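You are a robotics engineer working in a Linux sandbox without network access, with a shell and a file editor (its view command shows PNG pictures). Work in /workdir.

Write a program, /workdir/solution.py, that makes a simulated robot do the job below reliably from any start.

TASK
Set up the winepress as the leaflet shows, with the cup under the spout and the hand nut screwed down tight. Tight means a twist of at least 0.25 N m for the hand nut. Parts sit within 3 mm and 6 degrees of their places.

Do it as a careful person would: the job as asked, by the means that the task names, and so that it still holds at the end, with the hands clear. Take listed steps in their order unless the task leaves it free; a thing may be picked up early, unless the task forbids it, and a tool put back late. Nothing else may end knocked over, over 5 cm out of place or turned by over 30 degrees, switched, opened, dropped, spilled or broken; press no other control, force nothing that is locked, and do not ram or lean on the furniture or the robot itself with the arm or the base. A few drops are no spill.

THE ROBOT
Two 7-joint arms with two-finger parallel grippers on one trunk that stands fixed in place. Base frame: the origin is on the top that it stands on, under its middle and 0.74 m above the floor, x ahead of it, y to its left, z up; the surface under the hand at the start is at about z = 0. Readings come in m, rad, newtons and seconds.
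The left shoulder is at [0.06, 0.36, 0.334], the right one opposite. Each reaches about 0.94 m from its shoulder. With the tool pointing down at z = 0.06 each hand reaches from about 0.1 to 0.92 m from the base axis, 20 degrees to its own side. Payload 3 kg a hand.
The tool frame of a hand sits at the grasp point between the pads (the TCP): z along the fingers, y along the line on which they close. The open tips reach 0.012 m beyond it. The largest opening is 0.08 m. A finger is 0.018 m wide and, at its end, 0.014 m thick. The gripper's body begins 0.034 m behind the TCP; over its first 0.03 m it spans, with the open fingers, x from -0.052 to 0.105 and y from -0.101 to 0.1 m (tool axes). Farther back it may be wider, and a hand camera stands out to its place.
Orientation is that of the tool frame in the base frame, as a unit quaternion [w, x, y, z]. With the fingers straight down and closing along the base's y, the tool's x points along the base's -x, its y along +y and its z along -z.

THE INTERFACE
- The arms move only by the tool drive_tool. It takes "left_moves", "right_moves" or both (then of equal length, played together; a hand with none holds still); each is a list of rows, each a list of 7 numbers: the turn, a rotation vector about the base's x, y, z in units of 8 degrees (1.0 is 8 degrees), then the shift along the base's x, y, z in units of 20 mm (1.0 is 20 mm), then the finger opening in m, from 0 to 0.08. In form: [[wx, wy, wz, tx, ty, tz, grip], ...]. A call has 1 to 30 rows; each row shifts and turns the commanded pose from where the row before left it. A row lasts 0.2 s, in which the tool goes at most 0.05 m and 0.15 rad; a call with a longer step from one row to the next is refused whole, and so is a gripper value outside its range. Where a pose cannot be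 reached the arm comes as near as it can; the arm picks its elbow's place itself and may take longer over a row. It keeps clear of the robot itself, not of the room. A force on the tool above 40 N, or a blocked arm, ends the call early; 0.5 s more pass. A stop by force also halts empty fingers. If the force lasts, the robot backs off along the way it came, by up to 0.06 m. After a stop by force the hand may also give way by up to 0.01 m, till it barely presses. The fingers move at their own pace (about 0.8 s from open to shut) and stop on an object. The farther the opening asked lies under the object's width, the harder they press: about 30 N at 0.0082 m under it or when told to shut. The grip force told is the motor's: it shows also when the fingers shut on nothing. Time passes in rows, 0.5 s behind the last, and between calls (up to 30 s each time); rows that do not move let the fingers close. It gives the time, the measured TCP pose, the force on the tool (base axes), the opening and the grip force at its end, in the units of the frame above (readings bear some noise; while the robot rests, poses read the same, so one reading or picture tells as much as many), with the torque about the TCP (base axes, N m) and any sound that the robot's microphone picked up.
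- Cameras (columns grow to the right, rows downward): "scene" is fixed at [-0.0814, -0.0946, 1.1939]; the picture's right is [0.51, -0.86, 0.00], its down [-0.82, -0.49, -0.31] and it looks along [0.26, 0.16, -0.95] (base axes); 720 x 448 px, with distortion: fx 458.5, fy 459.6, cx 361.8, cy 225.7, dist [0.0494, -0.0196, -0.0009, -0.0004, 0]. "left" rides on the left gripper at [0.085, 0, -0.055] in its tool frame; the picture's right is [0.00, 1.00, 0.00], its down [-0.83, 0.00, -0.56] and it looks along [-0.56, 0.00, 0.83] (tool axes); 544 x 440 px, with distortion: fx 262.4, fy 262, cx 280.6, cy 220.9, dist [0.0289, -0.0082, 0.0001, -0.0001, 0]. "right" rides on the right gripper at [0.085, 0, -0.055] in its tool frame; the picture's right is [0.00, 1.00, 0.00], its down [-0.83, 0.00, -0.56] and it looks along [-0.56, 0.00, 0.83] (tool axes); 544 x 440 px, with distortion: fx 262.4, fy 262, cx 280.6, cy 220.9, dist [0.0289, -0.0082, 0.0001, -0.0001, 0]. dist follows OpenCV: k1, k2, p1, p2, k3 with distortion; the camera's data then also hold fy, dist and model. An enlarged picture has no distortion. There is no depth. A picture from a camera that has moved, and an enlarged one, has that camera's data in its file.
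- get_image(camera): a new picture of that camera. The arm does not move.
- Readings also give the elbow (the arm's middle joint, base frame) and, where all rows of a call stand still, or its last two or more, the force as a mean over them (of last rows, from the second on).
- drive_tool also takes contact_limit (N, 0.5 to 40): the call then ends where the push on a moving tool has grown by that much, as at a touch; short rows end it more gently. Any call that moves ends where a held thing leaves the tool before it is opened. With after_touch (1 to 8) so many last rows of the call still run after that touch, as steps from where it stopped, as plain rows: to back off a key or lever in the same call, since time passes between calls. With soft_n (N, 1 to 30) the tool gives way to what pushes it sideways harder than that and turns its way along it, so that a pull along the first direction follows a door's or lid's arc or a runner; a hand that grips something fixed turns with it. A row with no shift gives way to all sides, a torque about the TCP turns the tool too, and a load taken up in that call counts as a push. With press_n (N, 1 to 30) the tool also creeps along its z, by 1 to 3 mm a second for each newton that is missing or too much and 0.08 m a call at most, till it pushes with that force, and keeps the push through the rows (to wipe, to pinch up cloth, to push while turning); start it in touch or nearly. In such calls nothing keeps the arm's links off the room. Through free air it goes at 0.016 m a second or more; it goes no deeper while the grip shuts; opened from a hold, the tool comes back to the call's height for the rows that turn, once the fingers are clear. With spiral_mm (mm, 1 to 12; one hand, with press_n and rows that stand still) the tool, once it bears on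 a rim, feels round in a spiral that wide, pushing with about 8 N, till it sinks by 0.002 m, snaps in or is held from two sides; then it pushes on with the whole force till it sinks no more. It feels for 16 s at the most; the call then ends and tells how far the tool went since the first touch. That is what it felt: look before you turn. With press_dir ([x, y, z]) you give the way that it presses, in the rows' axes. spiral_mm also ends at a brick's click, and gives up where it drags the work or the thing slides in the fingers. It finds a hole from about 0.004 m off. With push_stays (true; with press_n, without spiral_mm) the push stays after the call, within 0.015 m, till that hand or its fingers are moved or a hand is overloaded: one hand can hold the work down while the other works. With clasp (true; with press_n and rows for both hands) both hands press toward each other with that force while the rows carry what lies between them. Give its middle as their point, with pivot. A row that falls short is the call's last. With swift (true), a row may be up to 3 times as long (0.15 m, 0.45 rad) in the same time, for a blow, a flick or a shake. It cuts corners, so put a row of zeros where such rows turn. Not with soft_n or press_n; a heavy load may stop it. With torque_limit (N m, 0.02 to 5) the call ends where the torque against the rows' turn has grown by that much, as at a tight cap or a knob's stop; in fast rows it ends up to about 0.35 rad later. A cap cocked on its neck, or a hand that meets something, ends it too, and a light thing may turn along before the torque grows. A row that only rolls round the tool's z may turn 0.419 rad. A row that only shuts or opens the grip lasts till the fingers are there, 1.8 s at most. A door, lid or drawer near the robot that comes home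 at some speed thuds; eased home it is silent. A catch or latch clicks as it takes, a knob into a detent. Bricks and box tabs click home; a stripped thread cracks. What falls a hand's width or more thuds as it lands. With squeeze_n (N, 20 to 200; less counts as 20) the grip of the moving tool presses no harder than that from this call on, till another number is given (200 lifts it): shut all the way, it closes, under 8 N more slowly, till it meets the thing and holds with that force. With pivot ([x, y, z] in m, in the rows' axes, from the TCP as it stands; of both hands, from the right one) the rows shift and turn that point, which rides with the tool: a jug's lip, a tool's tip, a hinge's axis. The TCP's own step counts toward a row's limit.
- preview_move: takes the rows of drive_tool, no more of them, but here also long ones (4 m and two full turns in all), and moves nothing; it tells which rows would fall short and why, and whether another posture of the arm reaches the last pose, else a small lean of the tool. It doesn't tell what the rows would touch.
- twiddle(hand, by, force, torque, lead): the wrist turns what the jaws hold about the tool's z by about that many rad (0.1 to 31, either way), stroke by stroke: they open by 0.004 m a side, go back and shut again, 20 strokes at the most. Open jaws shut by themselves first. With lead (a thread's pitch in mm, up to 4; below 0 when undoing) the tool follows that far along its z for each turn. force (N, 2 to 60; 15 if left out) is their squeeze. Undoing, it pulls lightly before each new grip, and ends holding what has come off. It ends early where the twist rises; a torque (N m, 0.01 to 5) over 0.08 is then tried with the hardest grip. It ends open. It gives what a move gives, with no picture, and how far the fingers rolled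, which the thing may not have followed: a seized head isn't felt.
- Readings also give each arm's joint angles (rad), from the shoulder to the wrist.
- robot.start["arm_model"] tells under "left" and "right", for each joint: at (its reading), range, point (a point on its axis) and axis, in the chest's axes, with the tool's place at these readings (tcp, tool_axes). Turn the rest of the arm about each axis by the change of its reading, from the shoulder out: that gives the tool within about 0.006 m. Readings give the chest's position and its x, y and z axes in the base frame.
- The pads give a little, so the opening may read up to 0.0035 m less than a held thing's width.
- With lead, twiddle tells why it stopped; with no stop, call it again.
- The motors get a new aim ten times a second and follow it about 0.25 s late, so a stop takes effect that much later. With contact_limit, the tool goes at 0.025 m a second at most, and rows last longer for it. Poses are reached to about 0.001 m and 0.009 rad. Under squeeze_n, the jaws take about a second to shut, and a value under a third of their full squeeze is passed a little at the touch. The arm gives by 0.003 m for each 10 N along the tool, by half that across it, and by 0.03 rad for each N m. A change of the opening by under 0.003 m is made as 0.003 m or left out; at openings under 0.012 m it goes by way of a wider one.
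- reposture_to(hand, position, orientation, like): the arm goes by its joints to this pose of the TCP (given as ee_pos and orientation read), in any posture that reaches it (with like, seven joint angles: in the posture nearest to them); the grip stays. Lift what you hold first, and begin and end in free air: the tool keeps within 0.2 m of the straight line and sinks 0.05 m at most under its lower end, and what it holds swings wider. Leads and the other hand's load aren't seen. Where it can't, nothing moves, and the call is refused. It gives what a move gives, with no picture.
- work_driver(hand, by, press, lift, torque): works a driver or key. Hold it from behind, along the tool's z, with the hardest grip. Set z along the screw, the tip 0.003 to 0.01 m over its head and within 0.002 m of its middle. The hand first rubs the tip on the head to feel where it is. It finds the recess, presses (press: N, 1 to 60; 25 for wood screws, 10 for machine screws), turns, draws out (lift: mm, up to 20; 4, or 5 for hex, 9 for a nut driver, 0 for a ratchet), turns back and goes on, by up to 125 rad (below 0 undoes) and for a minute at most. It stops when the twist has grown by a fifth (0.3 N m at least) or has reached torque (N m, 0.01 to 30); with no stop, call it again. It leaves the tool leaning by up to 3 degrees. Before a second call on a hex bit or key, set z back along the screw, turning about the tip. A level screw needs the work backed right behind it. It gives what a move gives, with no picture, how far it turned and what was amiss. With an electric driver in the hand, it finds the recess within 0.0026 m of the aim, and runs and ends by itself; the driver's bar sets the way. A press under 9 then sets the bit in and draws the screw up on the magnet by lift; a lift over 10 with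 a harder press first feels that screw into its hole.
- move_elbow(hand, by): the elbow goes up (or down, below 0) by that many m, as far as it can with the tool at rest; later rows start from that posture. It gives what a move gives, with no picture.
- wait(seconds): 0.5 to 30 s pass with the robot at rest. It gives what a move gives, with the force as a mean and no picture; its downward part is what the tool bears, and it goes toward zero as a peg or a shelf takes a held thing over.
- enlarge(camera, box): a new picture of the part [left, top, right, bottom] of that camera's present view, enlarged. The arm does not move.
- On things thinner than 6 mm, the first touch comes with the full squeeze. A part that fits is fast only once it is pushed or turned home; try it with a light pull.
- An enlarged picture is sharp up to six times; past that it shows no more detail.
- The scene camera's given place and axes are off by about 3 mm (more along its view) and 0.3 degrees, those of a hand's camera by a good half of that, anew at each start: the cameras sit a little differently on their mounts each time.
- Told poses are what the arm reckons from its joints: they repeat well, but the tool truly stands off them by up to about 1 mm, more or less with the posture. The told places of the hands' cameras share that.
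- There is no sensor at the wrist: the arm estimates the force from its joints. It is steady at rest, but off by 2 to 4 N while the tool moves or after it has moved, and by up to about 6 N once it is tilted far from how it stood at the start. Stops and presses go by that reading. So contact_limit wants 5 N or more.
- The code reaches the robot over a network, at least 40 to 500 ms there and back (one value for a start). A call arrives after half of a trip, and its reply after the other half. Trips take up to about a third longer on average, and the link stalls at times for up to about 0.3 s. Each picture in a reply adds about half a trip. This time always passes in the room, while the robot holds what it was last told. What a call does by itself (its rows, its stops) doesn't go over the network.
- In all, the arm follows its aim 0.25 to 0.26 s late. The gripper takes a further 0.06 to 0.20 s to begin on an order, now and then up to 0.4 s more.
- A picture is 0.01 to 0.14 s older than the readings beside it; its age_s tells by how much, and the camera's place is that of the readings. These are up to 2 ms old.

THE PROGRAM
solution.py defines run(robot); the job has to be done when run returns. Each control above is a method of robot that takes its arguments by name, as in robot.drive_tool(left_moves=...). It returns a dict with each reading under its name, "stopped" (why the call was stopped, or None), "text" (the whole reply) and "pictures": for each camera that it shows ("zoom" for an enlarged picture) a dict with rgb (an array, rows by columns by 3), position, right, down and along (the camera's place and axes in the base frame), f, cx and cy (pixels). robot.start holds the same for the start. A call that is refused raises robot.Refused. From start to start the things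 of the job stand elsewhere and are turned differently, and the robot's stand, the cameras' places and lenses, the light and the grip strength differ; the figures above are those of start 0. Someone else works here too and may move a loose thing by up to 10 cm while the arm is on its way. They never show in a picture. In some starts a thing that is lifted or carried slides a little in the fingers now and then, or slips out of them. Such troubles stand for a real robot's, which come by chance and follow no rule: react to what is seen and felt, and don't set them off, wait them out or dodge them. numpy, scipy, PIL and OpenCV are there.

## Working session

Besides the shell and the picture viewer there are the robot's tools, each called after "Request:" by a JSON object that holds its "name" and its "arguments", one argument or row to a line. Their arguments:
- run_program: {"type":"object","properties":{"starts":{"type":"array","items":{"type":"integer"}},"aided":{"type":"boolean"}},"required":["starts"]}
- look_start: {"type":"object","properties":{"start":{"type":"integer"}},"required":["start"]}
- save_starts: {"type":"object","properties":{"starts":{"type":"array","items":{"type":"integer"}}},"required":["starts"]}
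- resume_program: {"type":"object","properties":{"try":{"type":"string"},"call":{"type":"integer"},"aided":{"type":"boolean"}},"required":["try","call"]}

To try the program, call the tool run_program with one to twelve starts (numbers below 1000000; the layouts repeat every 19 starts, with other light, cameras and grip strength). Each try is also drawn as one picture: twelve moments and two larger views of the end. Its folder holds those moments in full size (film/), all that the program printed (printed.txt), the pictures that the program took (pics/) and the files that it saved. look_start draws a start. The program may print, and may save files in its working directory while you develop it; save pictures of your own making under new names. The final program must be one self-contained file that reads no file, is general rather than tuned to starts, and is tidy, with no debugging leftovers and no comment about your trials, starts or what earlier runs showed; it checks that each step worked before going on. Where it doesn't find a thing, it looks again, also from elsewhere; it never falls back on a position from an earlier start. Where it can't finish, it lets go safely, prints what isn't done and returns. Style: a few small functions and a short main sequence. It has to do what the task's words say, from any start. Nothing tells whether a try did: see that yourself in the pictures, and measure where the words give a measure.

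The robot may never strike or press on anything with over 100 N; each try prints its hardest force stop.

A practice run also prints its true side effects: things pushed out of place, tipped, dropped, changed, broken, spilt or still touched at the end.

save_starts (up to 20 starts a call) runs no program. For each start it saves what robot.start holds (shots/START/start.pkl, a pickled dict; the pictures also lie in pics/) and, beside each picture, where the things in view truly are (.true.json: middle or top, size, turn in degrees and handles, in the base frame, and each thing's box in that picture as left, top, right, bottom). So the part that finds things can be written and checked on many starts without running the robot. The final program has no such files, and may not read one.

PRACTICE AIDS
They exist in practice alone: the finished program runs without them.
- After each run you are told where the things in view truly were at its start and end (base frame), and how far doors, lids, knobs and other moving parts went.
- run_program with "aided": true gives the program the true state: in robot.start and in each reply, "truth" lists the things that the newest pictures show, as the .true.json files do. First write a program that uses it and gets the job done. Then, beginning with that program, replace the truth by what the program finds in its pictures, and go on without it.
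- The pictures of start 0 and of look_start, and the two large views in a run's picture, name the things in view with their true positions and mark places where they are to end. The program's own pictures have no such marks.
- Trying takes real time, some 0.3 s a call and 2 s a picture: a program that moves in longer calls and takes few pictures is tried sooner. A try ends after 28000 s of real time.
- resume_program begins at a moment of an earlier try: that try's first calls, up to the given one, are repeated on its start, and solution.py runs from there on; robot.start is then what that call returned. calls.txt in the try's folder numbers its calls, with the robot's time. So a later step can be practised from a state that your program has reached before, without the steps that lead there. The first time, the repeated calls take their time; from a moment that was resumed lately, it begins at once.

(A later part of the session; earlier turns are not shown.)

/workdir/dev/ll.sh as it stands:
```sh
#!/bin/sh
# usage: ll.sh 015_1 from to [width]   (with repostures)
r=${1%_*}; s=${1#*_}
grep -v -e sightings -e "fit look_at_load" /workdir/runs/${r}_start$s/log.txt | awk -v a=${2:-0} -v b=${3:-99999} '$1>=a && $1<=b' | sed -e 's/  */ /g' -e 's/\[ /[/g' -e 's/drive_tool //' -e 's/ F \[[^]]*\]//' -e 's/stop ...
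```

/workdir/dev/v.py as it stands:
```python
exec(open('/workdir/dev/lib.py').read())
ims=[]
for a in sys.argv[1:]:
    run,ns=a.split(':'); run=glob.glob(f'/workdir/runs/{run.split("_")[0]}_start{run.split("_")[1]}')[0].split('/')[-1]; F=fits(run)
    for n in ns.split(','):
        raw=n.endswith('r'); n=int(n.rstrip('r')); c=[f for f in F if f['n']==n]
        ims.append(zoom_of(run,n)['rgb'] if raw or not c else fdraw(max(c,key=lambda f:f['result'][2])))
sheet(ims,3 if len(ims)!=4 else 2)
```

View /workdir/start0/pics/000_scene.png

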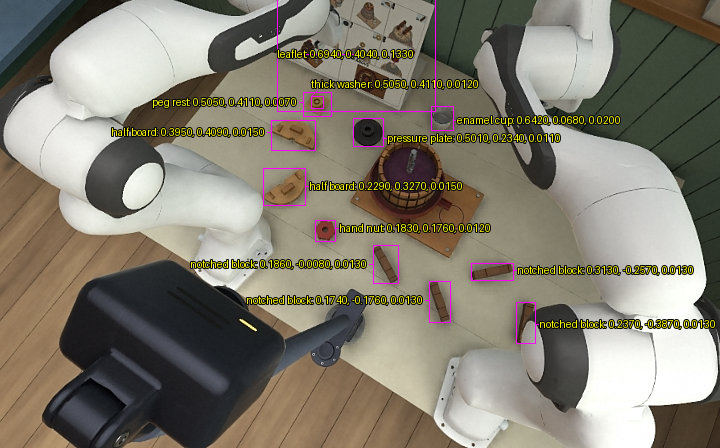

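```bash
cd /workdir && grep -n "^ 121" runs/015_start2/log.txt | cut -c1-900; grep -n "^ 120" runs/015_start2/log.txt | cut -c1-400;  sed -i 's/cut -c1-${4:-200}/sed -e "s\/stops so far.*\/\/" | cut -c1-${4:-200}/' dev/ll.sh; dev/ll.sh 015_2 135 215 200
```

```text
153: 121  183.1    . l drive_tool 1x[0 0 0] g18 [ 361.3   34.4  170.1 -179.4  -30.4   89.9] w18.5 F [0.1 2.2 0.9] q [ 0.81  0.18  0.13  2.26 -0.35  1.17 -0.42] STOP stopped in row 1 (left hand): the force on the tool passed its limit at 40 N (the readings stops so far: 1, the hardest at 40 N
152: 120  181.4    . l drive_tool 1x[-0.16  0.1  -1.85] g0 [ 361.4   34.4  170.1 -179.4  -30.4   89.7] w13.4 F [-0.6  2.1  5. ] q [ 0.81  0.18  0.12  2.26 -0.35  1.17 -0.42] 
135 206.7 . r 1x[0 0 0] g0 [165.7 161.4 29.7 179.9 -30. 175.7] w13.4 q [1.24 0.58 0.03 2.11 0.78 0.74 0.68] 
136 208.1 . r 3x[-0.23 -0.49 59.6 ] g0 [165.9 161.1 56. 179.8 -29.9 175.7] w0.0 q [1.24 0.52 0.02 2.13 0.75 0.78 0.71] STOP stopped in row 2 (right hand): the held thing left the tool; the commanded p
137 210.0 . r 2x[-0.43 -0.19 33.3 ] g0 [165.1 161.1 89.2 179.9 -30. 175.7] w0.0 q [1.25 0.44 0.01 2.15 0.72 0.82 0.76] 
138 210.0 ! load the half board does not show in the hand
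138 210.0 ! pick the half board does not show in the hand
138 210.0 ! fetch the half board does not show in the hand
138 210.0 > recover
139 213.5 . r reposture_to [474.6 -66.1 528.5 159.4 0.5 -152.8] w0.0 q [0.47 -0.18 0.01 1.8 0.36 1.51 -0.02] 
140 216.3 . r reposture_to [195.3 -401.4 795.4 -167.8 11.6 -150. ] w0.0 q [-0.31 -0.8 0. 1.45 0.01 2.2 -0.81] 
141 219.0 . l reposture_to [304.2 261. 618.1 -176.2 -7.6 135.5] w18.5 q [0.38 -0.66 -0. 1.91 0.01 2.05 -0.39] 
142 220.9 . l reposture_to [184.2 128.5 407.1 -179.9 -34. 119.7] w18.5 q [1.08 -0.52 -0.01 2.36 0.01 1.9 0.02] 
143 221.9 > scan left
145 221.9 fit scan HALF_BOARD 0.93 [155.9 192.6 -0.1 0. 0. 175.7] moved [0.2 -0.1 -0.1] truth-est [-0.3 2.8 0.1] yaw 176.0 tilt 0
145 221.9 > fetch half boards
145 221.9 > pick left 0.94
146 226.2 . l 1x[0 0 0] g38 [183.7 127.2 407.3 -179.8 -33.8 119.7] w38.4 q [1.07 -0.53 -0.01 2.36 0.01 1.9 0.02] 
147 227.8 . l reposture_to [200. 97.9 231.4 -175.8 -32.3 142.1] w38.4 q [0.74 -0.3 0.2 2.63 0.27 1.34 0.14] 
148 229.3 . l reposture_to [202. 156.1 90.4 179.8 -30.1 175.6] w38.4 q [0.4 -0.07 0.42 2.91 0.54 0.79 0.26] 
150 230.4 fit pick HALF_BOARD 0.93 [155.2 193.3 -0.4 0. 0. 175.7] moved [-0.7 0.7 -0.2] truth-est [0.4 2.1 0.4] yaw 176.0 tilt 0
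151 232.2 . l 2x[-12.38 2.53 -22.61] g38 [188.9 157.2 68. -179.8 -30.1 175.4] w38.4 q [0.41 0.01 0.44 2.93 0.59 0.68 0.22] 
152 234.6 . l 3x[-22.22 1.62 -38.69] g38 [167.4 159.4 29.7 -179.9 -29.6 176. ] w38.4 q [0.44 0.18 0.47 2.94 0.69 0.48 0.18] 
153 235.8 . l 1x[0 0 0] g0 [167.4 159.4 29.6 -179.9 -29.6 176. ] w13.4 q [0.44 0.18 0.47 2.94 0.69 0.48 0.17] 
154 239.5 . l 3x[-0.73 -0.57 59.72] g0 [167.4 157.4 89.7 180. -30.4 175.6] w13.4 q [0.45 -0.13 0.48 2.98 0.66 0.78 0.24] 
155 239.5 load [-2.3 33.5 33.4 179.6 -30. 0.2] truth-est [0.7 2.4 0.8] yaw 175.0 tilt 1
155 239.5 > place half boards left 1.13
156 241.6 . l reposture_to [210.1 107.3 257.7 -175.6 -32.1 173.8] w13.4 q [0.42 -0.48 0.36 2.71 0.54 1.38 0.38] 
157 243.2 . l reposture_to [168.2 158.5 449.8 -179.8 -30.5 175.7] w13.4 q [0.41 -0.83 0.22 2.45 0.43 1.99 0.52] 
158 244.8 . l reposture_to [311.6 74.7 389.9 -175. -29.1 -143.8] w13.4 q [0.54 -0.53 0.06 2.48 0.56 1.33 1.07] 
159 246.4 . l reposture_to [448.6 64.1 296.2 -179.5 -29.9 -90.1] w13.3 q [0.68 -0.23 -0.11 2.51 0.68 0.67 1.63] 
161 247.5 load [-5.2 33.5 35.1 179.5 -34.2 0. ] truth-est [-0.4 1.3 0.3] yaw -90.0 tilt 4
162 252.2 . l 5x[0.2 1.74 -89.7 ] g0 [448.2 63.8 206.1 -179.8 -34.2 -90.2] w13.3 q [0.72 -0.04 -0.14 2.54 1.09 0.55 1.23] 
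163 252.2 load [-5. 33.5 34.9 179.5 -34.2 -0. ] truth-est [-0.5 1.8 0. ] yaw -90.0 tilt 0
164 253.7 . l 1x[-18.01 0.96 -1.87] g0 [430.2 64.2 204.7 -179. -34.1 -91. ] w13.3 q [0.74 -0.07 -0.12 2.59 1.11 0.52 1.21] 
165 253.7 load [-5. 33.6 34.8 179.3 -34.3 -0.1] truth-est [-0.4 1.8 0.6] yaw -91.0 tilt 1
166 253.7 fit press PRESS 0.79 [395.3 48.3 0.3 0. 0. -89.9] moved [0.2 -1. 0.2] 
167 254.8 . l 1x[0. -0.78 -0.14] g0 [430.3 64.7 204. -178.9 -34.5 -90.6] w13.3 q [0.74 -0.07 -0.12 2.59 1.14 0.51 1.2 ] 
168 254.8 load [-5. 33.6 34.9 179.3 -34.4 -0.1] truth-est [-0.6 1.9 0.9] yaw -90.0 tilt 1
169 254.8 fit press PRESS 0.78 [395.2 48.4 0.3 0. 0. -89.9] moved [0.2 -0.9 0.2] 
170 257.1 . l 2x[-1.95 -0.75 -33.76] g0 [428.1 63.3 171.7 -179.2 -34.4 -90.3] w13.3 q [0.74 0.02 -0.11 2.57 1.27 0.49 1.07] 
171 258.5 . l 1x[0 0 0] g18 [427.9 63.3 171.6 -179.1 -34.5 -90.3] w18.2 q [0.74 0.02 -0.11 2.57 1.27 0.49 1.07] 
172 261.9 . l 4x[-0.82 39.66 57.68] g18 [427. 102.7 227.7 -179.2 -34.6 -90.3] w18.2 q [0.67 -0.2 -0.14 2.66 1. 0.58 1.26] 
173 261.9 fit press PRESS 0.66 [395.1 48.4 0.4 0. 0. -90. ] moved [-0. -0.9 0.3] 
174 261.9 fit check_seat HALF_BOARD 0.91 [394.1 47.9 139.9 -0.4 0. -90.1] moved [0.1 0.2 -0.8] truth-est [0.3 1.2 0.4] yaw -90.0 tilt 0
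174 261.9 > do_step lower blocks
174 261.9 > fetch lower blocks
174 261.9 > pick right 2.00
175 266.1 . r 1x[0 0 0] g44 [195.4 -401.3 796.6 -167.7 11.5 -150. ] w44.2 q [-0.31 -0.8 0. 1.45 0. 2.2 -0.81] 
176 268.3 . l reposture_to [477.8 227.5 579.2 -147.7 2.9 -170.6] w18.2 q [0.19 -0.5 -0.07 2.05 0.5 1.39 0.23] 
177 270.5 . l reposture_to [195. 401.5 796.5 168. 11.8 150.1] w18.2 q [-0.31 -0.8 0. 1.45 0.01 2.2 -0.81] 
178 272.5 . r reposture_to [546.6 -427.6 500.5 -173.7 5.1 -135.8] w44.2 q [-0.17 -0.3 0.03 2. 0.01 1.3 -0.92] 
179 274.5 . r reposture_to [508.7 -346.9 99. -179.9 0.2 -120.7] w44.2 q [0.02 0.18 0.01 2.57 0. 0.39 -1.01] 
181 275.6 fit pick BLOCK 0.93 [487.9 -382.4 -0.3 -0. 0. 59.2] moved [0.7 0.7 -0.2] truth-est [-0.9 -0.6 0.3] yaw 59.0 tilt 0
182 277.4 . r 2x[0.19 0.53 -25.6 ] g44 [509.3 -346.7 74. -180. -0.3 -120.8] w44.2 q [0.03 0.26 0. 2.56 -0.01 0.33 -0.99] 
183 279.7 . r 3x[0.2 0.41 -45. ] g44 [509.6 -346.5 28.7 -180. -0.3 -120.8] w44.2 q [0.03 0.4 0. 2.52 -0.02 0.22 -0.99] 
184 280.9 . r 1x[0 0 0] g0 [509.6 -346.5 28.8 -180. -0.3 -120.8] w19.2 q [0.03 0.4 0. 2.52 -0.02 0.22 -0.99] 
185 283.8 . r 4x[-0.1 0.21 60.2 ] g0 [509.8 -345.8 88.9 -179.9 0.5 -120.7] w19.2 q [0.01 0.21 0.02 2.57 0.01 0.36 -1.01] 
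186 283.8 load [41.9 -0. 30.1 -180. 0.7 -179.6] truth-est [-0.6 -0.1 1.4] yaw 59.0 tilt 1
186 283.8 > place lower blocks right 1.43
187 286.2 . r reposture_to [568.3 -187.8 194.7 179.9 0.5 -140.8] w0.0 q [0.25 0.16 0.07 2.26 -0.01 0.72 -0.35] STOP stopped (right hand): the held thing left the tool; the commanded pose is now the me
187 286.2 ! place stopped (right hand): the held thing left the tool; the commanded pose is now the measured one
187 286.2 > recover
188 288.1 . r reposture_to [618.6 -172.3 287.5 176.5 -16.7 -149.7] w0.0 q [0.27 0.34 0.07 1.68 -0.02 1.42 -0.18] 
189 289.8 . r reposture_to [604.5 -174.8 406.9 179.8 -34. -159.7] w0.0 q [0.3 0.53 0.04 1.1 -0.03 2.11 -0.01] 
190 290.8 > scan right
192 290.8 fit scan BLOCK 0.30 [492.4 -187.9 0. 0. -0. 38.9] moved [-1.2 -0. 0. ] truth-est [-4.4 1.9 -3. ] yaw 39.0 tilt 90
193 293.6 . r reposture_to [468.1 -352.9 677.3 177.2 -8.4 -155.6] w0.0 q [0.09 -0.13 -0.05 1.26 -0.02 2.16 -0.4 ] 
194 295.5 . r reposture_to [194.5 -401.6 795.7 -167.7 11.5 -150. ] w0.0 q [-0.31 -0.8 0. 1.45 0. 2.2 -0.81] 
195 298.2 . l reposture_to [395.9 267.8 407.1 -179.8 -34. 159.9] w18.2 q [0.26 -0.26 0.03 2.12 -0.03 1.87 -0.07] 
196 299.2 > scan left
198 299.2 fit scan BLOCK 0.36 [489.1 -186.1 -0. 0. -0. 38.9] moved [0.4 1.3 -0. ] truth-est [-1.1 0.1 -3. ] yaw 39.0 tilt 90
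199 302.9 . l reposture_to [194.4 402.4 796.8 167.7 11.8 150. ] w18.2 q [-0.31 -0.8 0. 1.45 0.01 2.2 -0.81] 
200 305.4 . r reposture_to [395.6 -293. 406.8 180. -34. 160. ] w0.0 q [0.18 -0.32 -0.11 2.2 0.21 1.81 0.42] 
201 306.4 > scan right
203 310.6 . r reposture_to [194.7 -401.8 796.2 -167.9 11.7 -150. ] w0.0 q [-0.31 -0.8 0. 1.45 0.01 2.2 -0.81] 
204 312.8 . l reposture_to [353.2 195.2 636.1 -177.3 -8.3 126. ] w18.2 q [0.5 -0.43 0.02 1.69 -0.01 2.04 -0.43] 
205 315.0 . l reposture_to [156.3 -37.4 407.5 179.9 -34.2 99.8] w18.2 q [1.24 -0.07 0.11 1.92 -0.03 1.89 -0.06] 
206 316.0 > scan left
208 316.0 fit scan BLOCK 0.27 [487.1 -188.9 -0. 0. -0. 39.2] moved [-0.3 0.1 -0. ] truth-est [0.9 2.9 -3. ] yaw 39.0 tilt 90
209 319.8 . l reposture_to [350.3 189.8 636.7 -178.4 -9. 126.1] w18.2 q [0.47 -0.43 0.06 1.68 -0.02 2.05 -0.43] 
210 321.8 . l reposture_to [194.5 401.8 795.7 167.8 11.7 149.9] w18.2 q [-0.31 -0.8 0. 1.45 0.01 2.2 -0.81] 
211 324.0 . r reposture_to [504.2 -322. 653.7 -157.1 -12.1 -73.2] w0.0 q [0.09 -0.51 0.03 1.89 -0.11 1.33 -1.78] 
212 326.0 . r reposture_to [544.2 -63.1 406.8 179.7 -33.8 20.1] w0.0 q [0.48 -0.23 0.07 2.33 -0.24 0.46 -2.75] 
213 327.1 > scan right
215 327.1 fit scan BLOCK 0.28 [493.8 -178.7 0. -0. -0. 38. ] moved [0.2 -0.9 -0. ] truth-est [-5.8 -7.3 -3. ] yaw 39.0 tilt 90
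```

```bash
cd /workdir && dev/ll.sh 015_6 120 150 260; cat runs/015_start6/printed.txt | head -20; grep -h "g18\|g19" runs/015_start*/log.txt | grep "1x\[0 0 0\]\|1x\[0. 0. 0.\]" | sed 's/  */ /g' | cut -c1-160
```

```text
120 205.2 . l 4x[0.28 -35.18 60.52] g19 [362.4 3.4 228.8 -179.4 -30.2 89.5] w18.3 q [0.78 0.15 0.21 2.13 -0.31 1.33 -0.44] 
121 205.2 fit press PRESS 0.72 [395. 50.9 -0.4 -0.1 -0.1 -90.1] moved [0.4 0.8 -0.3] 
122 205.2 fit check_seat HALF_BOARD 0.98 [395.9 51.1 138.7 -0.4 0.1 89.8] moved [-0.2 0.2 -1.1] truth-est [-0.3 -1.2 1.5] yaw 90.0 tilt 0
122 205.2 > fetch half boards
122 205.2 > pick right 1.93
123 210.4 . r 1x[0 0 0] g51 [195.6 -401.6 796. -167.8 11.6 -150. ] w51.1 q [-0.31 -0.8 0. 1.45 0.01 2.2 -0.81] 
124 213.4 . l reposture_to [194. 401.4 796. 167.9 11.8 149.9] w18.3 q [-0.32 -0.8 0. 1.45 0.01 2.2 -0.81] 
125 216.2 . r reposture_to [550.3 -63.5 550.5 176.7 -8.5 -150.3] w51.1 q [0.22 0.24 0.38 1.18 -0.02 1.88 0.07] 
126 219.1 . r reposture_to [245.1 303.5 78.5 -180. -44.8 -163.5] w51.1 q [0.81 1.28 0.68 0.9 -0.04 1.58 0.94] 
128 220.3 fit pick HALF_BOARD 0.72 [160.8 278.2 -0.3 0. -0. -73.3] moved [0.1 0.8 -0.2] truth-est [1.1 -0.1 0.3] yaw -73.0 tilt 0
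129 222.8 . r 2x[-18.27 -5.85 -17.5 ] g51 [227.3 297.7 61.5 -179.6 -45.3 -163.6] w51.1 q [0.79 1.26 0.68 1.01 -0.04 1.5 0.94] 
130 225.4 . r 3x[-31.04 -8.89 -31.93] g51 [196.4 288.7 29.8 -179.9 -44.9 -163.4] w51.1 q [0.78 1.24 0.68 1.17 -0.04 1.36 0.94] 
131 227.1 . r 1x[0 0 0] g0 [196.4 288.7 29.7 -179.9 -44.9 -163.4] w37.4 q [0.78 1.24 0.68 1.17 -0.04 1.36 0.94] 
132 229.2 . r 3x[-0.14 0.11 59.87] g0 [195.7 288.8 51.4 -179.6 -44.9 -163.9] w37.4 q [0.77 1.2 0.68 1.2 -0.02 1.38 0.96] STOP touch
133 230.5 . r 2x[0.56 0.01 38.17] g0 [195.5 289.1 54. 179.6 -45.2 -163.3] w37.4 q [0.76 1.19 0.69 1.2 -0.02 1.38 0.95] STOP touch
134 232.1 . r 2x[0.76 -0.29 35.56] g0 [196.3 287.8 61.2 -179.6 -45.1 -163.6] w37.4 q [0.76 1.18 0.68 1.21 -0.01 1.39 0.96] STOP touch
135 233.8 . r 2x[-0.04 1.01 28.37] g0 [196.1 286. 72. -179.1 -44.8 -163.6] w37.4 q [0.76 1.15 0.69 1.22 -0.01 1.4 0.96] STOP touch
135 233.8 ! pick the right hand stopped 18 mm short
135 233.8 ! fetch the right hand stopped 18 mm short
135 233.8 > recover
136 235.3 . r 1x[0.16 2.81 17.57] g0 [196.1 289. 89.1 -179.8 -45.1 -163.6] w37.4 q [0.75 1.13 0.7 1.23 0.01 1.41 0.97] 
137 235.3 load [-19.1 -0.8 47.5 -100.6 0. -89.9] truth-est [2. 0. -1.8] yaw -76.0 tilt 38
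137 235.3 > set_down right
137 235.3 ! set_down no room to put the half board down
137 235.3 > recover
138 235.3 load [-19.6 -1.1 47.6 -100.2 -0. -89.8] truth-est [1.7 0.2 -1.5] yaw -76.0 tilt 38
138 235.3 > set_down right
138 235.3 ! set_down no room to put the half board down
138 235.3 > recover
139 235.3 load [-19.8 -1.1 47.6 -100. -0.1 -89.6] truth-est [1.7 0.3 -1.5] yaw -76.0 tilt 38
139 235.3 > set_down right
139 235.3 ! set_down no room to put the half board down
139 235.3 > recover
140 235.3 load [-20.1 -1.2 47.6 -99.8 -0.2 -89.5] truth-est [1.6 0.5 -1.3] yaw -76.0 tilt 38
140 235.3 > set_down right
140 235.3 ! set_down no room to put the half board down
140 235.3 > recover
141 235.3 load [-20.4 -1.2 47.6 -99.6 -0.4 -89.3] truth-est [1.5 0.5 -1.2] yaw -76.0 tilt 38
141 235.3 > set_down right
141 235.3 ! set_down no room to put the half board down
141 235.3 > recover
142 235.3 load [-20.8 -1.3 47.7 -99.3 -0.5 -89.1] truth-est [1.3 0.6 -0.9] yaw -76.0 tilt 38
142 235.3 > set_down right
142 235.3 ! set_down no room to put the half board down
142 235.3 > recover
143 235.3 load [-21.2 -1.4 47.8 -99.1 -0.7 -88.8] truth-est [1.2 0.7 -0.7] yaw -76.0 tilt 38
143 235.3 > set_down right
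143 235.3 ! set_down no room to put the half board down
143 235.3 > recover
144 235.3 load [-22.8 -2.2 48.4 -98.5 -1. -88.6] truth-est [0.6 1.5 0.7] yaw -76.0 tilt 38
144 235.3 > set_down right
144 235.3 ! set_down no room to put the half board down
144 235.3 > recover
145 235.3 load [-22.9 -1.9 48.2 -98.2 -1. -88.4] truth-est [0.6 1.2 0.6] yaw -76.0 tilt 38
145 235.3 > set_down right
145 235.3 ! set_down no room to put the half board down
145 235.3 > recover
146 235.3 load [-23.1 -1.9 48.2 -98.1 -1. -88.2] truth-est [0.6 1.1 0.7] yaw -76.0 tilt 38
146 235.3 > set_down right
146 235.3 ! set_down no room to put the half board down
146 235.3 > recover
147 235.3 load [-23.8 -2.1 48.4 -97.7 -1.1 -87.7] truth-est [0.4 1.4 1.2] yaw -76.0 tilt 38
147 235.3 > set_down right
147 235.3 ! set_down no room to put the half board down
147 235.3 > recover
148 235.3 load [-23.8 -2. 48.3 -97.6 -0.9 -87.5] truth-est [0.5 1. 1.1] yaw -76.0 tilt 38
148 235.3 > set_down right
148 235.3 ! set_down no room to put the half board down
148 235.3 > recover
149 235.3 load [-23.9 -2.2 48.3 -97.5 -0.8 -87.3] truth-est [0.5 1.1 1.1] yaw -76.0 tilt 38
149 235.3 > set_down right
149 235.3 ! set_down no room to put the half board down
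149 235.3 > recover
150 235.3 load [-23.9 -2.2 48.3 -97.5 -0.7 -87.3] truth-est [0.5 1.1 1.1] yaw -76.0 tilt 38
150 235.3 > set_down right
150 235.3 ! set_down no room to put the half board down
150 235.3 > recover
half boards: the right hand stopped 18 mm short
half boards: no room to put the half board down
half boards: no room to put the half board down
half boards: no room to put the half board down
half boards: no room to put the half board down
half boards: no room to put the half board down
half boards: no room to put the half board down
half boards: no room to put the half board down
half boards: no room to put the half board down
half boards: no room to put the half board down
half boards: no room to put the half board down
half boards: no room to put the half board down
half boards: no room to put the half board down
half boards: no room to put the half board down
half boards: no room to put the half board down
half boards: no room to put the half board down
Not done: too many tries
 108 192.3 . r drive_tool 1x[0 0 0] g18 [ 428.7 65.6 169.4 -179.8 -29.9 -90.6] w18.6 F [ 1.4 -1.7 8.7] q [ 0.84 0.49 0.12 1.79 -0.36 1.33 -0.43] 
 138 243.6 . l drive_tool 1x[0 0 0] g18 [ 362.3 34.7 169.7 -179. -29.6 89. ] w18.4 F [-1.3 -2.7 4.3] q [ 0.75 0.18 0.18 2.27 -0.35 1.16 -0.43] 
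 131 222.9 . r drive_tool 1x[0 0 0] g18 [ 428.5 64.2 170.1 -179. -32.5 -90.6] w18.4 F [ 0.1 -1.2 1.9] q [ 0.87 0.51 0.1 1.76 -0.37 1.37 -0.42] 
 164 271.5 . r drive_tool 1x[0 0 0] g18 [ 362.1 35.3 169.6 -179.2 -30.2 89.3] w18.4 F [-1.3 -0.5 1.6] q [ 2.5 -0.67 -1.86 2.55 -1.04 0.19 -3.21] 
 121 183.1 . l drive_tool 1x[0 0 0] g18 [ 361.3 34.4 170.1 -179.4 -30.4 89.9] w18.5 F [0.1 2.2 0.9] q [ 0.81 0.18 0.13 2.26 -0.35 1.17 -0.42] STOP stopped in ro
 171 258.5 . l drive_tool 1x[0 0 0] g18 [ 427.9 63.3 171.6 -179.1 -34.5 -90.3] w18.2 F [-0.9 0.5 0.4] q [ 0.74 0.02 -0.11 2.57 1.27 0.49 1.07] stops so far: 1, 
 131 194.6 . l drive_tool 1x[0 0 0] g18 [429.9 -66. 170.3 179.2 -29.9 90.7] w18.5 F [-0.3 0.4 5.2] q [ 0.84 0.48 0.12 1.8 -0.37 1.32 -0.42] 
 177 270.2 . r drive_tool 1x[0 0 0] g18 [362.2 -35.4 169.1 179.3 -30.8 -89.2] w18.5 F [-1.5 -1.7 2.1] q [ 0.76 0.19 0.18 2.26 -0.37 1.18 -0.42] 
 110 159.3 . l drive_tool 1x[0 0 0] g19 [ 361.9 136.4 169. -179.2 -29.8 89.6] w18.3 F [-0.4 -0.5 2. ] q [ 0.59 -0.01 0.19 2.53 -0.41 1.05 -0.51] 
 144 207.7 . r drive_tool 1x[0 0 0] g18 [ 428.6 131.3 169.6 -179.1 -55.9 90.7] w18.3 F [ 0.7 -2.2 3.2] q [-0.33 1.03 1. 2.2 -1.22 -0.14 -3.26] 
 117 192.3 . l drive_tool 1x[0 0 0] g18 [ 280.1 52.4 172.1 -179.4 -34.7 44.5] w18.4 F [-1.3 0.6 1.7] q [ 0.82 -0.07 0.34 2.62 -0.68 0.95 -0.7 ] 
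 144 231.3 . l drive_tool 1x[0 0 0] g18 [ 346.3 25. 175.9 -179.7 -31.8 -135.4] w18.4 F [0.1 1.4 1.8] q [ 0.92 0.01 -0.21 2.52 0.8 0.83 0.87] 
 119 201.7 . l drive_tool 1x[0 0 0] g19 [ 362. 37.7 169.6 -179.6 -30.2 89.6] w18.3 F [ 1.5 -1.2 3.8] q [ 0.76 0.18 0.17 2.27 -0.36 1.17 -0.41] stops so far: 1, 
 131 187.5 . l drive_tool 1x[0 0 0] g18 [ 360.8 135.4 169.5 -179.1 -30.1 89.7] w18.4 F [-1.1 0.9 4. ] q [ 0.61 -0.01 0.18 2.52 -0.41 1.06 -0.51] 
 183 282.6 . l drive_tool 1x[0 0 0] g18 [ 428.6 164.9 169.1 -179.6 -30.3 -90.5] w18.4 F [-0.3 -1.1 4.1] q [ 0.1 -0.1 0.32 2.7 1.08 0.59 1.04] 
```

```bash
cd /workdir && grep -n "passed its limit" runs/015_start*/log.txt | sed 's/  */ /g' | cut -c1-200; ls runs/015_start6/pics | tr '\n' ' ' | cut -c1-1500; python dev/v.py 015_6:128,137
```

```text
runs/015_start2/log.txt:153: 121 183.1 . l drive_tool 1x[0 0 0] g18 [ 361.3 34.4 170.1 -179.4 -30.4 89.9] w18.5 F [0.1 2.2 0.9] q [ 0.81 0.18 0.13 2.26 -0.35 1.17 -0.42] STOP stopped in row 1 (left ha
runs/015_start6/log.txt:117: 99 168.3 . l drive_tool 3x[ 7.67 -21.43 -39.34] g38 [355.1 294.8 29.5 179.9 -30.4 -68.9] w37.8 F [ 0. -0.8 -1.1] q [0.07 0.22 0.09 2.82 1.93 0.47 0.18] STOP stopped in row
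000_left.json 000_left.png 000_right.json 000_right.png 000_scene.json 000_scene.png 001_zoom.json 001_zoom.png 002_zoom.json 002_zoom.png 008_zoom.json 008_zoom.png 013_zoom.json 013_zoom.png 016_zoom.json 016_zoom.png 021_zoom.json 021_zoom.png 026_zoom.json 026_zoom.png 034_zoom.json 034_zoom.png 038_zoom.json 038_zoom.png 043_zoom.json 043_zoom.png 047_zoom.json 047_zoom.png 053_zoom.json 053_zoom.png 054_zoom.json 054_zoom.png 055_zoom.json 055_zoom.png 057_zoom.json 057_zoom.png 058_zoom.json 058_zoom.png 059_zoom.json 059_zoom.png 061_zoom.json 061_zoom.png 062_zoom.json 062_zoom.png 067_zoom.json 067_zoom.png 068_zoom.json 068_zoom.png 069_zoom.json 069_zoom.png 070_zoom.json 070_zoom.png 080_zoom.json 080_zoom.png 086_zoom.json 086_zoom.png 092_zoom.json 092_zoom.png 095_zoom.json 095_zoom.png 097_zoom.json 097_zoom.png 098_zoom.json 098_zoom.png 100_zoom.json 100_zoom.png 101_zoom.json 101_zoom.png 103_zoom.json 103_zoom.png 104_zoom.json 104_zoom.png 111_zoom.json 111_zoom.png 112_zoom.json 112_zoom.png 120_zoom.json 120_zoom.png 127_zoom.json 127_zoom.png 135_zoom.json 135_zoom.png 138_zoom.json 138_zoom.png 140_zoom.json 140_zoom.png 141_zoom.json 141_zoom.png 143_zoom.json 143_zoom.png 144_zoom.json 144_zoom.png 149_zoom.json 149_zoom.png 150_zoom.json 150_zoom.png 157_zoom.json 157_zoom.png 167_zoom.json 167_zoom.png 168_zoom.json 168_zoom.png 169_zoom.json 169_zoom.png 170_zoom.json 170_zoom.png 171_zoom.json 171_zoom.png 172_zoom.json 172_zoom.png 174_zoom.js
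```

View /workdir/my/m.png

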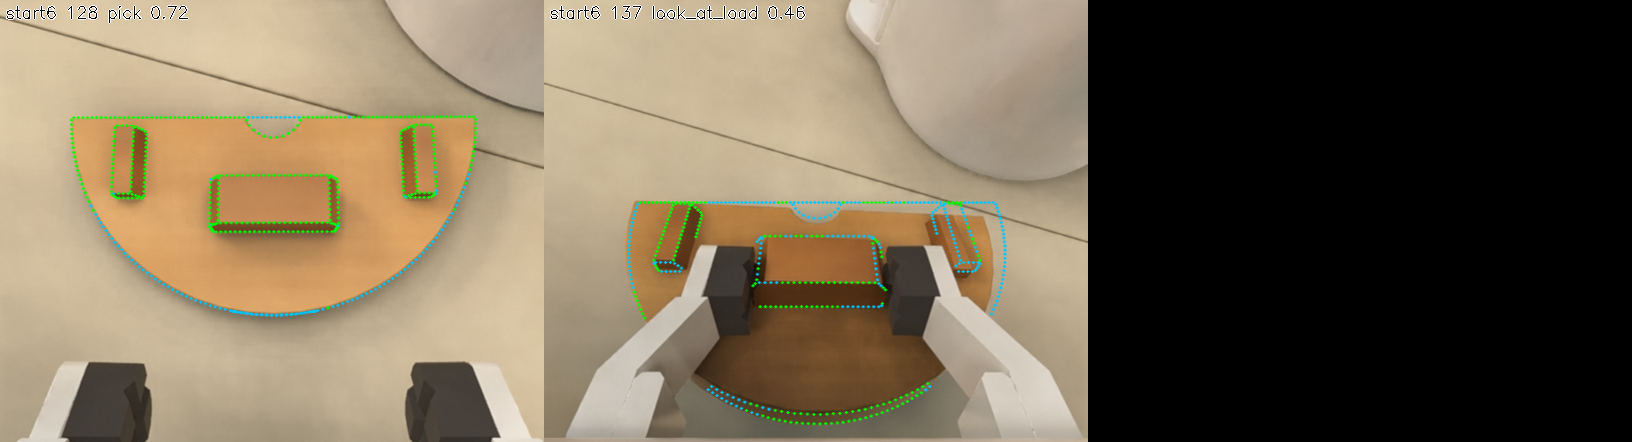

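View /workdir/runs/015_start6/film.png

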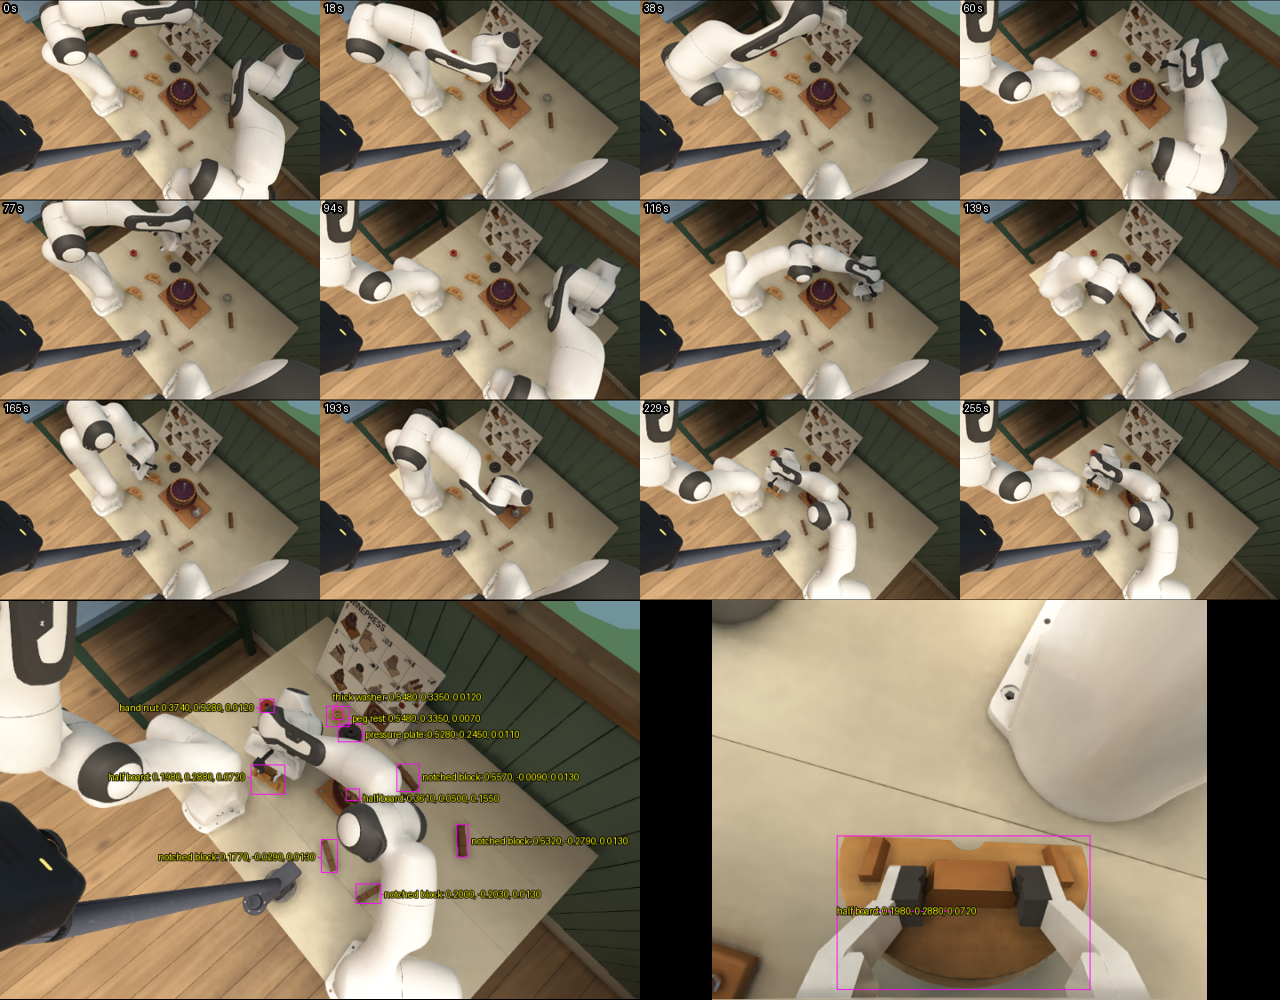

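```bash
cd /workdir && grep -n "left the tool" runs/015_start*/log.txt runs/013_start*/log.txt| grep STOP | sed 's/  */ /g' | cut -c1-150; for s in 0 1 2 3 4 5 7; do echo start $s; sort runs/015_start$s/printed.txt | uniq -c; done; dev/ll.sh 015_3 60 80 180;  dev/ll.sh 015_2 520 535 200
```

```text
runs/015_start1/log.txt:346: 263 432.4 . r reposture_to [ 524.9 -283.4 358.4 178. -10.1 -124.8] w0.0 F [-0.5 -1.2 0.7] q [ 0.15 -0.16 0.05 2.16 -0.09 
runs/015_start2/log.txt:169: 136 208.1 . r drive_tool 3x[-0.23 -0.49 59.6 ] g0 [165.9 161.1 56. 179.8 -29.9 175.7] w0.0 F [ 1.7 0.5 -1.5] q [1.24 0.52
runs/015_start2/log.txt:253: 187 286.2 . r reposture_to [ 568.3 -187.8 194.7 179.9 0.5 -140.8] w0.0 F [1. 3.6 1.2] q [ 0.25 0.16 0.07 2.26 -0.01 0.72 
runs/015_start3/log.txt:63: 63 95.1 . l drive_tool 4x[-0.01 -0.33 60.7 ] g0 [ 231. -228.2 90. -180. 24.9 -39.8] w47.3 F [1.4 1.8 0.9] q [ 1.18 0.72 0.
start 0
      1 Not done: too many tries
     12 hand nut: the fingers did not close on the hand nut
      1 washer: the washer is no longer where it was
start 1
      1 Not done: too many tries
     14 upper blocks: no block was found
      1 upper blocks: stopped (right hand): the held thing left the tool; the commanded pose is now the measured one
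start 2
      1 Not done: too many tries
      1 cup under the spout: the cup is no longer where it was
      1 half boards: the half board does not show in the hand
      1 lower blocks: stopped (right hand): the held thing left the tool; the commanded pose is now the measured one
     16 upper blocks: no block was found
      1 upper blocks: the right hand stopped 40 mm short
start 3
      1 Not done: too many tries
      1 cup under the spout: the cup does not show in the hand
      1 hand nut: no free route for the left arm
     11 hand nut: the fingers did not close on the hand nut
      1 washer: the washer is no longer where it was
start 4
      1 Not done: too many tries
      3 hand nut: reposture_to was refused: it found no way there; nothing moved
      9 hand nut: the fingers did not close on the hand nut
      1 washer: the washer is no longer where it was
start 5
      1 Not done: too many tries
     12 hand nut: the fingers did not close on the hand nut
      1 washer: the washer is no longer where it was
start 7
      1 Not done: too many tries
      1 half boards: no free route for the left arm
     12 hand nut: the fingers did not close on the hand nut
      1 washer: the washer is no longer where it was
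60 86.9 . l 2x[-10.34 8.53 -22.94] g80 [246.3 -240.5 70.7 179.9 25.4 -40. ] w80.1 q [1.17 0.81 0.05 1.51 0.18 1.22 -2.72] 
61 89.3 . l 3x[-14.51 12.78 -40.69] g80 [231.7 -227.6 29.7 179.9 25.4 -40. ] w80.1 q [1.17 0.84 0.07 1.58 0.18 1.11 -2.73] 
62 92.0 . l 1x[0 0 0] g0 [231.8 -227.4 29.3 179.7 25. -39.9] w57.4 q [1.17 0.83 0.07 1.59 0.19 1.1 -2.73] 
63 95.1 . l 4x[-0.01 -0.33 60.7 ] g0 [231. -228.2 90. -180. 24.9 -39.8] w47.3 q [1.18 0.72 0.06 1.62 0.19 1.19 -2.71] STOP stopped in row 4 (left hand): the held thing left the too
64 95.8 . l 1x[0.79 0.47 -0.01] g0 [232.2 -228.1 90.2 -180. 24.9 -39.8] w27.6 q [1.18 0.72 0.06 1.62 0.19 1.19 -2.71] 
65 95.8 load [-0.9 -0.1 27.5 179.7 -24.7 180. ] truth-est [-13.9 -11.8 -66. ] yaw -3.0 tilt 0
65 95.8 > place cup under the spout left 1.58
66 98.9 . l reposture_to [231.2 -227.2 450.4 179.8 24.7 -39.8] w0.0 q [1.17 0.49 0.06 1.04 0.21 1.98 -2.57] 
67 100.6 . l reposture_to [399.5 -238.4 111.7 179.7 24.9 -70. ] w0.0 q [0.76 1.11 0.58 0.98 -0.53 1.62 -3.09] 
69 101.7 ! load the cup does not show in the hand
69 101.7 ! place the cup does not show in the hand
69 101.7 > recover
70 105.5 . l reposture_to [568.7 149.8 583. -168.8 -8.6 42. ] w0.0 q [0.24 0.16 0.28 1.21 -0.26 1.91 -1.95] 
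71 108.6 . l reposture_to [196.1 402.2 795.6 167.7 11.4 150.2] w0.0 q [-0.31 -0.8 0. 1.45 0. 2.2 -0.81] 
72 111.9 . r reposture_to [438. -252.7 406.9 179.9 -34. 159.9] w80.1 q [0.24 -0.18 -0.1 2.06 0.26 1.79 0.48] 
73 112.9 > scan right
75 112.9 fit scan CUP 0.80 [208.4 -232. -0.1 -0. 0. -14.3] moved [0.6 0.9 -0.1] truth-est [0.6 -0. 0.2] yaw -3.0 tilt 0
75 112.9 > fetch cup under the spout
75 112.9 > pick left 1.38
76 116.1 . l 1x[0 0 0] g80 [196.1 402.2 795.6 167.7 11.5 150.2] w80.1 q [-0.31 -0.8 0. 1.45 0. 2.2 -0.81] 
77 119.4 . r reposture_to [195.7 -401.8 795.9 -168. 11.5 -150.2] w80.1 q [-0.31 -0.8 0. 1.45 0.01 2.2 -0.81] 
78 121.8 . l reposture_to [527.5 102.2 561.1 -162.8 -6.9 147.8] w80.1 q [0.3 0.07 0.09 1.38 0.28 1.85 -0.1 ] 
79 124.0 . l reposture_to [260.1 -244.9 78.6 180. -45.1 166. ] w80.1 q [1.11 0.94 -0.04 1.31 0.58 1.5 0.61] 
520 842.7 . r reposture_to [258.4 -386.5 75. -179.9 -45. 150.8] w44.3 q [-0.21 0.1 -0.04 2.82 0.21 1. 0.06] 
522 843.8 fit pick BLOCK 0.94 [191.1 -348. -0.2 -0. -0. -29.2] moved [-0.3 -0.1 -0.1] truth-est [-0.1 -0. 0.2] yaw 151.0 tilt 0
523 845.6 . r 2x[-15.91 8.48 -18.77] g44 [244.1 -377.5 57.4 -179.9 -44.8 150.8] w44.3 q [-0.11 0.15 -0.12 2.85 0.26 0.92 0.03] 
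524 848.0 . r 3x[-28.08 15.61 -31.69] g44 [215.8 -362.5 25.3 179.5 -45.2 151.2] w44.3 q [-0.11 0.26 -0.07 2.9 0.36 0.78 -0.04] 
525 849.6 . r 1x[0 0 0] g0 [215. -362.1 25.3 179.6 -45.2 151.3] w19.2 q [-0.11 0.26 -0.07 2.91 0.36 0.78 -0.04] 
526 851.2 . r 4x[1.02 0.21 60.41] g0 [215.9 -362.2 39.1 -179.9 -45.1 150.7] w19.4 q [-0.1 0.19 -0.08 2.92 0.34 0.82 -0.01] STOP touch
527 852.2 . r 3x[0.11 0.31 46.61] g0 [215.7 -362.2 41.2 -179.9 -45.1 150.5] w19.4 q [-0.1 0.18 -0.08 2.93 0.33 0.83 -0. ] STOP touch
528 853.2 . r 3x[0.31 0.31 44.51] g0 [215.9 -362.3 43.7 -179.8 -45. 150.7] w19.4 q [-0.1 0.17 -0.08 2.93 0.33 0.83 0. ] STOP touch
529 854.4 . r 3x[0.12 0.41 42.01] g0 [215.3 -362.6 46.2 -179.8 -44.7 150.5] w19.4 q [-0.1 0.15 -0.09 2.94 0.32 0.84 0.01] STOP touch
529 854.4 ! pick the right hand stopped 40 mm short
529 854.4 ! fetch the right hand stopped 40 mm short
529 854.4 > recover
530 855.4 . r 2x[0.72 0.71 39.51] g0 [215.1 -361.6 48.3 -179.9 -45. 150.5] w19.4 q [-0.1 0.14 -0.09 2.94 0.32 0.85 0.01] STOP touch
531 856.5 . r 2x[0.92 -0.29 37.41] g0 [215.3 -362.1 50.4 -179.9 -45. 150.5] w19.4 q [-0.1 0.13 -0.09 2.94 0.31 0.85 0.01] STOP touch
532 857.4 . r 2x[0.72 0.21 35.31] g0 [215.5 -362.1 52.3 -179.9 -45. 150.5] w19.4 q [-0.1 0.13 -0.09 2.94 0.31 0.86 0.02] STOP touch
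533 858.4 . r 2x[0.52 0.21 33.41] g0 [215.3 -362.1 53. -179.9 -45. 150.5] w19.4 q [-0.1 0.12 -0.09 2.94 0.31 0.86 0.02] STOP touch
534 858.4 load [-8.6 -0.2 39.3 -179.2 58.8 -179.2] truth-est [-0.7 0.4 1.2] yaw 150.0 tilt 14
534 858.4 > place upper blocks right 1.64
535 862.0 . r reposture_to [459.7 -388. 409.8 170.8 -14.5 170.6] w19.4 q [-0.06 -0.34 -0.08 2.2 0.14 1.53 0.03] 
```

```bash
cd /workdir && grep -h -B4 -A3 "no free route" runs/015_start3/log.txt runs/015_start7/log.txt | grep -v "fit look_at_load" | sed 's/  */ /g' | cut -c1-190; grep -B3 -A3 REFUSED runs/015_start4/log.txt | sed 's/  */ /g' | cut -c1-400
```

```text
 451 677.5 fit scan NUT 0.97 [246.3 76.5 0. 0. 0. 14.3] moved [-0.1 0.7 0. ] truth-est [-2.3 0.5 -0. ] yaw -166.0 tilt 0
 451 677.5 > fetch hand nut
 451 677.5 > pick left 1.28
 452 679.2 . l drive_tool 1x[0 0 0] g74 [ 283.4 87.2 407.3 180. -33.9 -160. ] w73.8 F [ 2.5 1.8 -0.1] q [ 0.85 -0.48 -0.2 2.37 0.41 1.57 0.96] 
 452 679.2 ! pick no free route for the left arm
 452 679.2 ! fetch no free route for the left arm
 452 679.2 > recover
 452 679.2 > fetch hand nut
 452 679.2 > pick left 1.09
--
 134 191.0 fit check_seat HALF_BOARD 0.98 [394.4 151.6 139. -0.6 0. 90.2] moved [-0. -0.4 -1.1] truth-est [ 0.2 -1.5 1.4] yaw 90.0 tilt 0
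 134 191.0 > fetch half boards
 134 191.0 > pick left 1.99
 135 195.2 . l drive_tool 1x[0 0 0] g51 [ 361.6 101.3 229. -179. -30.1 89.8] w51.5 F [-0.5 0.9 0.8] q [ 0.64 -0.06 0.21 2.4 -0.33 1.24 -0.55] 
 135 195.2 ! pick no free route for the left arm
 135 195.2 ! fetch no free route for the left arm
 135 195.2 > recover
 135 195.2 > fetch half boards
 135 195.2 > pick right 1.83
 353 496.2 . l reposture_to [195.2 401.2 796.3 167.8 11.4 150.2] w73.7 F [-1.2 1. -2.3] q [-0.31 -0.8 0. 1.45 0. 2.2 -0.81] 
 354 499.3 . r reposture_to [ 539.5 -26.8 605.5 -165.2 -4.8 -98.8] w73.9 F [ 0.1 -2.7 0.8] q [ 0.19 0.1 0.55 1.29 -0.31 1.66 -0.73] 
 355 502.3 . r reposture_to [229.7 419.4 330.2 180. 25.1 -53.6] w73.9 F [-0.7 0.3 -0.1] q [ 0.68 0.99 1.1 1.13 -0.58 1.1 -0.66] 
 355 502.3 REFUSED reposture_to reposture_to was refused: it found no way there; nothing moved
 355 502.3 ! pick reposture_to was refused: it found no way there; nothing moved
 355 502.3 ! fetch reposture_to was refused: it found no way there; nothing moved
 355 502.3 > recover
--
 423 612.3 . l reposture_to [195.5 401.4 796.4 167.8 11.7 149.9] w73.7 F [-1.3 0.2 -1.8] q [-0.31 -0.8 0. 1.45 0.01 2.2 -0.81] 
 424 615.4 . r reposture_to [ 540.1 -28.3 605.7 -165. -4.4 -99. ] w73.9 F [ 0. -2.2 1.3] q [ 0.19 0.09 0.55 1.3 -0.3 1.65 -0.73] 
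 425 617.6 . r reposture_to [ 227.6 418.6 330. -179.8 24.7 -53.5] w73.9 F [0.7 0.4 0.2] q [ 0.68 0.98 1.1 1.14 -0.58 1.1 -0.65] 
 425 617.6 REFUSED reposture_to reposture_to was refused: it found no way there; nothing moved
 425 617.6 ! pick reposture_to was refused: it found no way there; nothing moved
 425 617.6 ! fetch reposture_to was refused: it found no way there; nothing moved
 425 617.6 > recover
--
 458 670.5 . l reposture_to [274. 418. 614.9 176.6 -9.9 157.2] w73.7 F [-0.4 -0.3 -1.8] q [-0.29 -0.81 0.08 2.01 -0.1 2.04 -0.68] 
 459 672.2 . l reposture_to [194.7 401.9 795.9 168. 11.5 150.2] w73.7 F [-0.6 -0.5 -0.9] q [-0.32 -0.8 0. 1.45 0.01 2.2 -0.81] 
 460 675.6 . r reposture_to [ 626.6 -42. 518.8 -164.9 -5.8 -100.4] w73.9 F [-0.1 0.4 0.5] q [ 0.2 0.25 0.47 1.33 -0.38 1.48 -0.74] 
 460 675.6 REFUSED reposture_to reposture_to was refused: it found no way there; nothing moved
 460 675.6 ! pick reposture_to was refused: it found no way there; nothing moved
 460 675.6 ! fetch reposture_to was refused: it found no way there; nothing moved
 460 675.6 > recover
```

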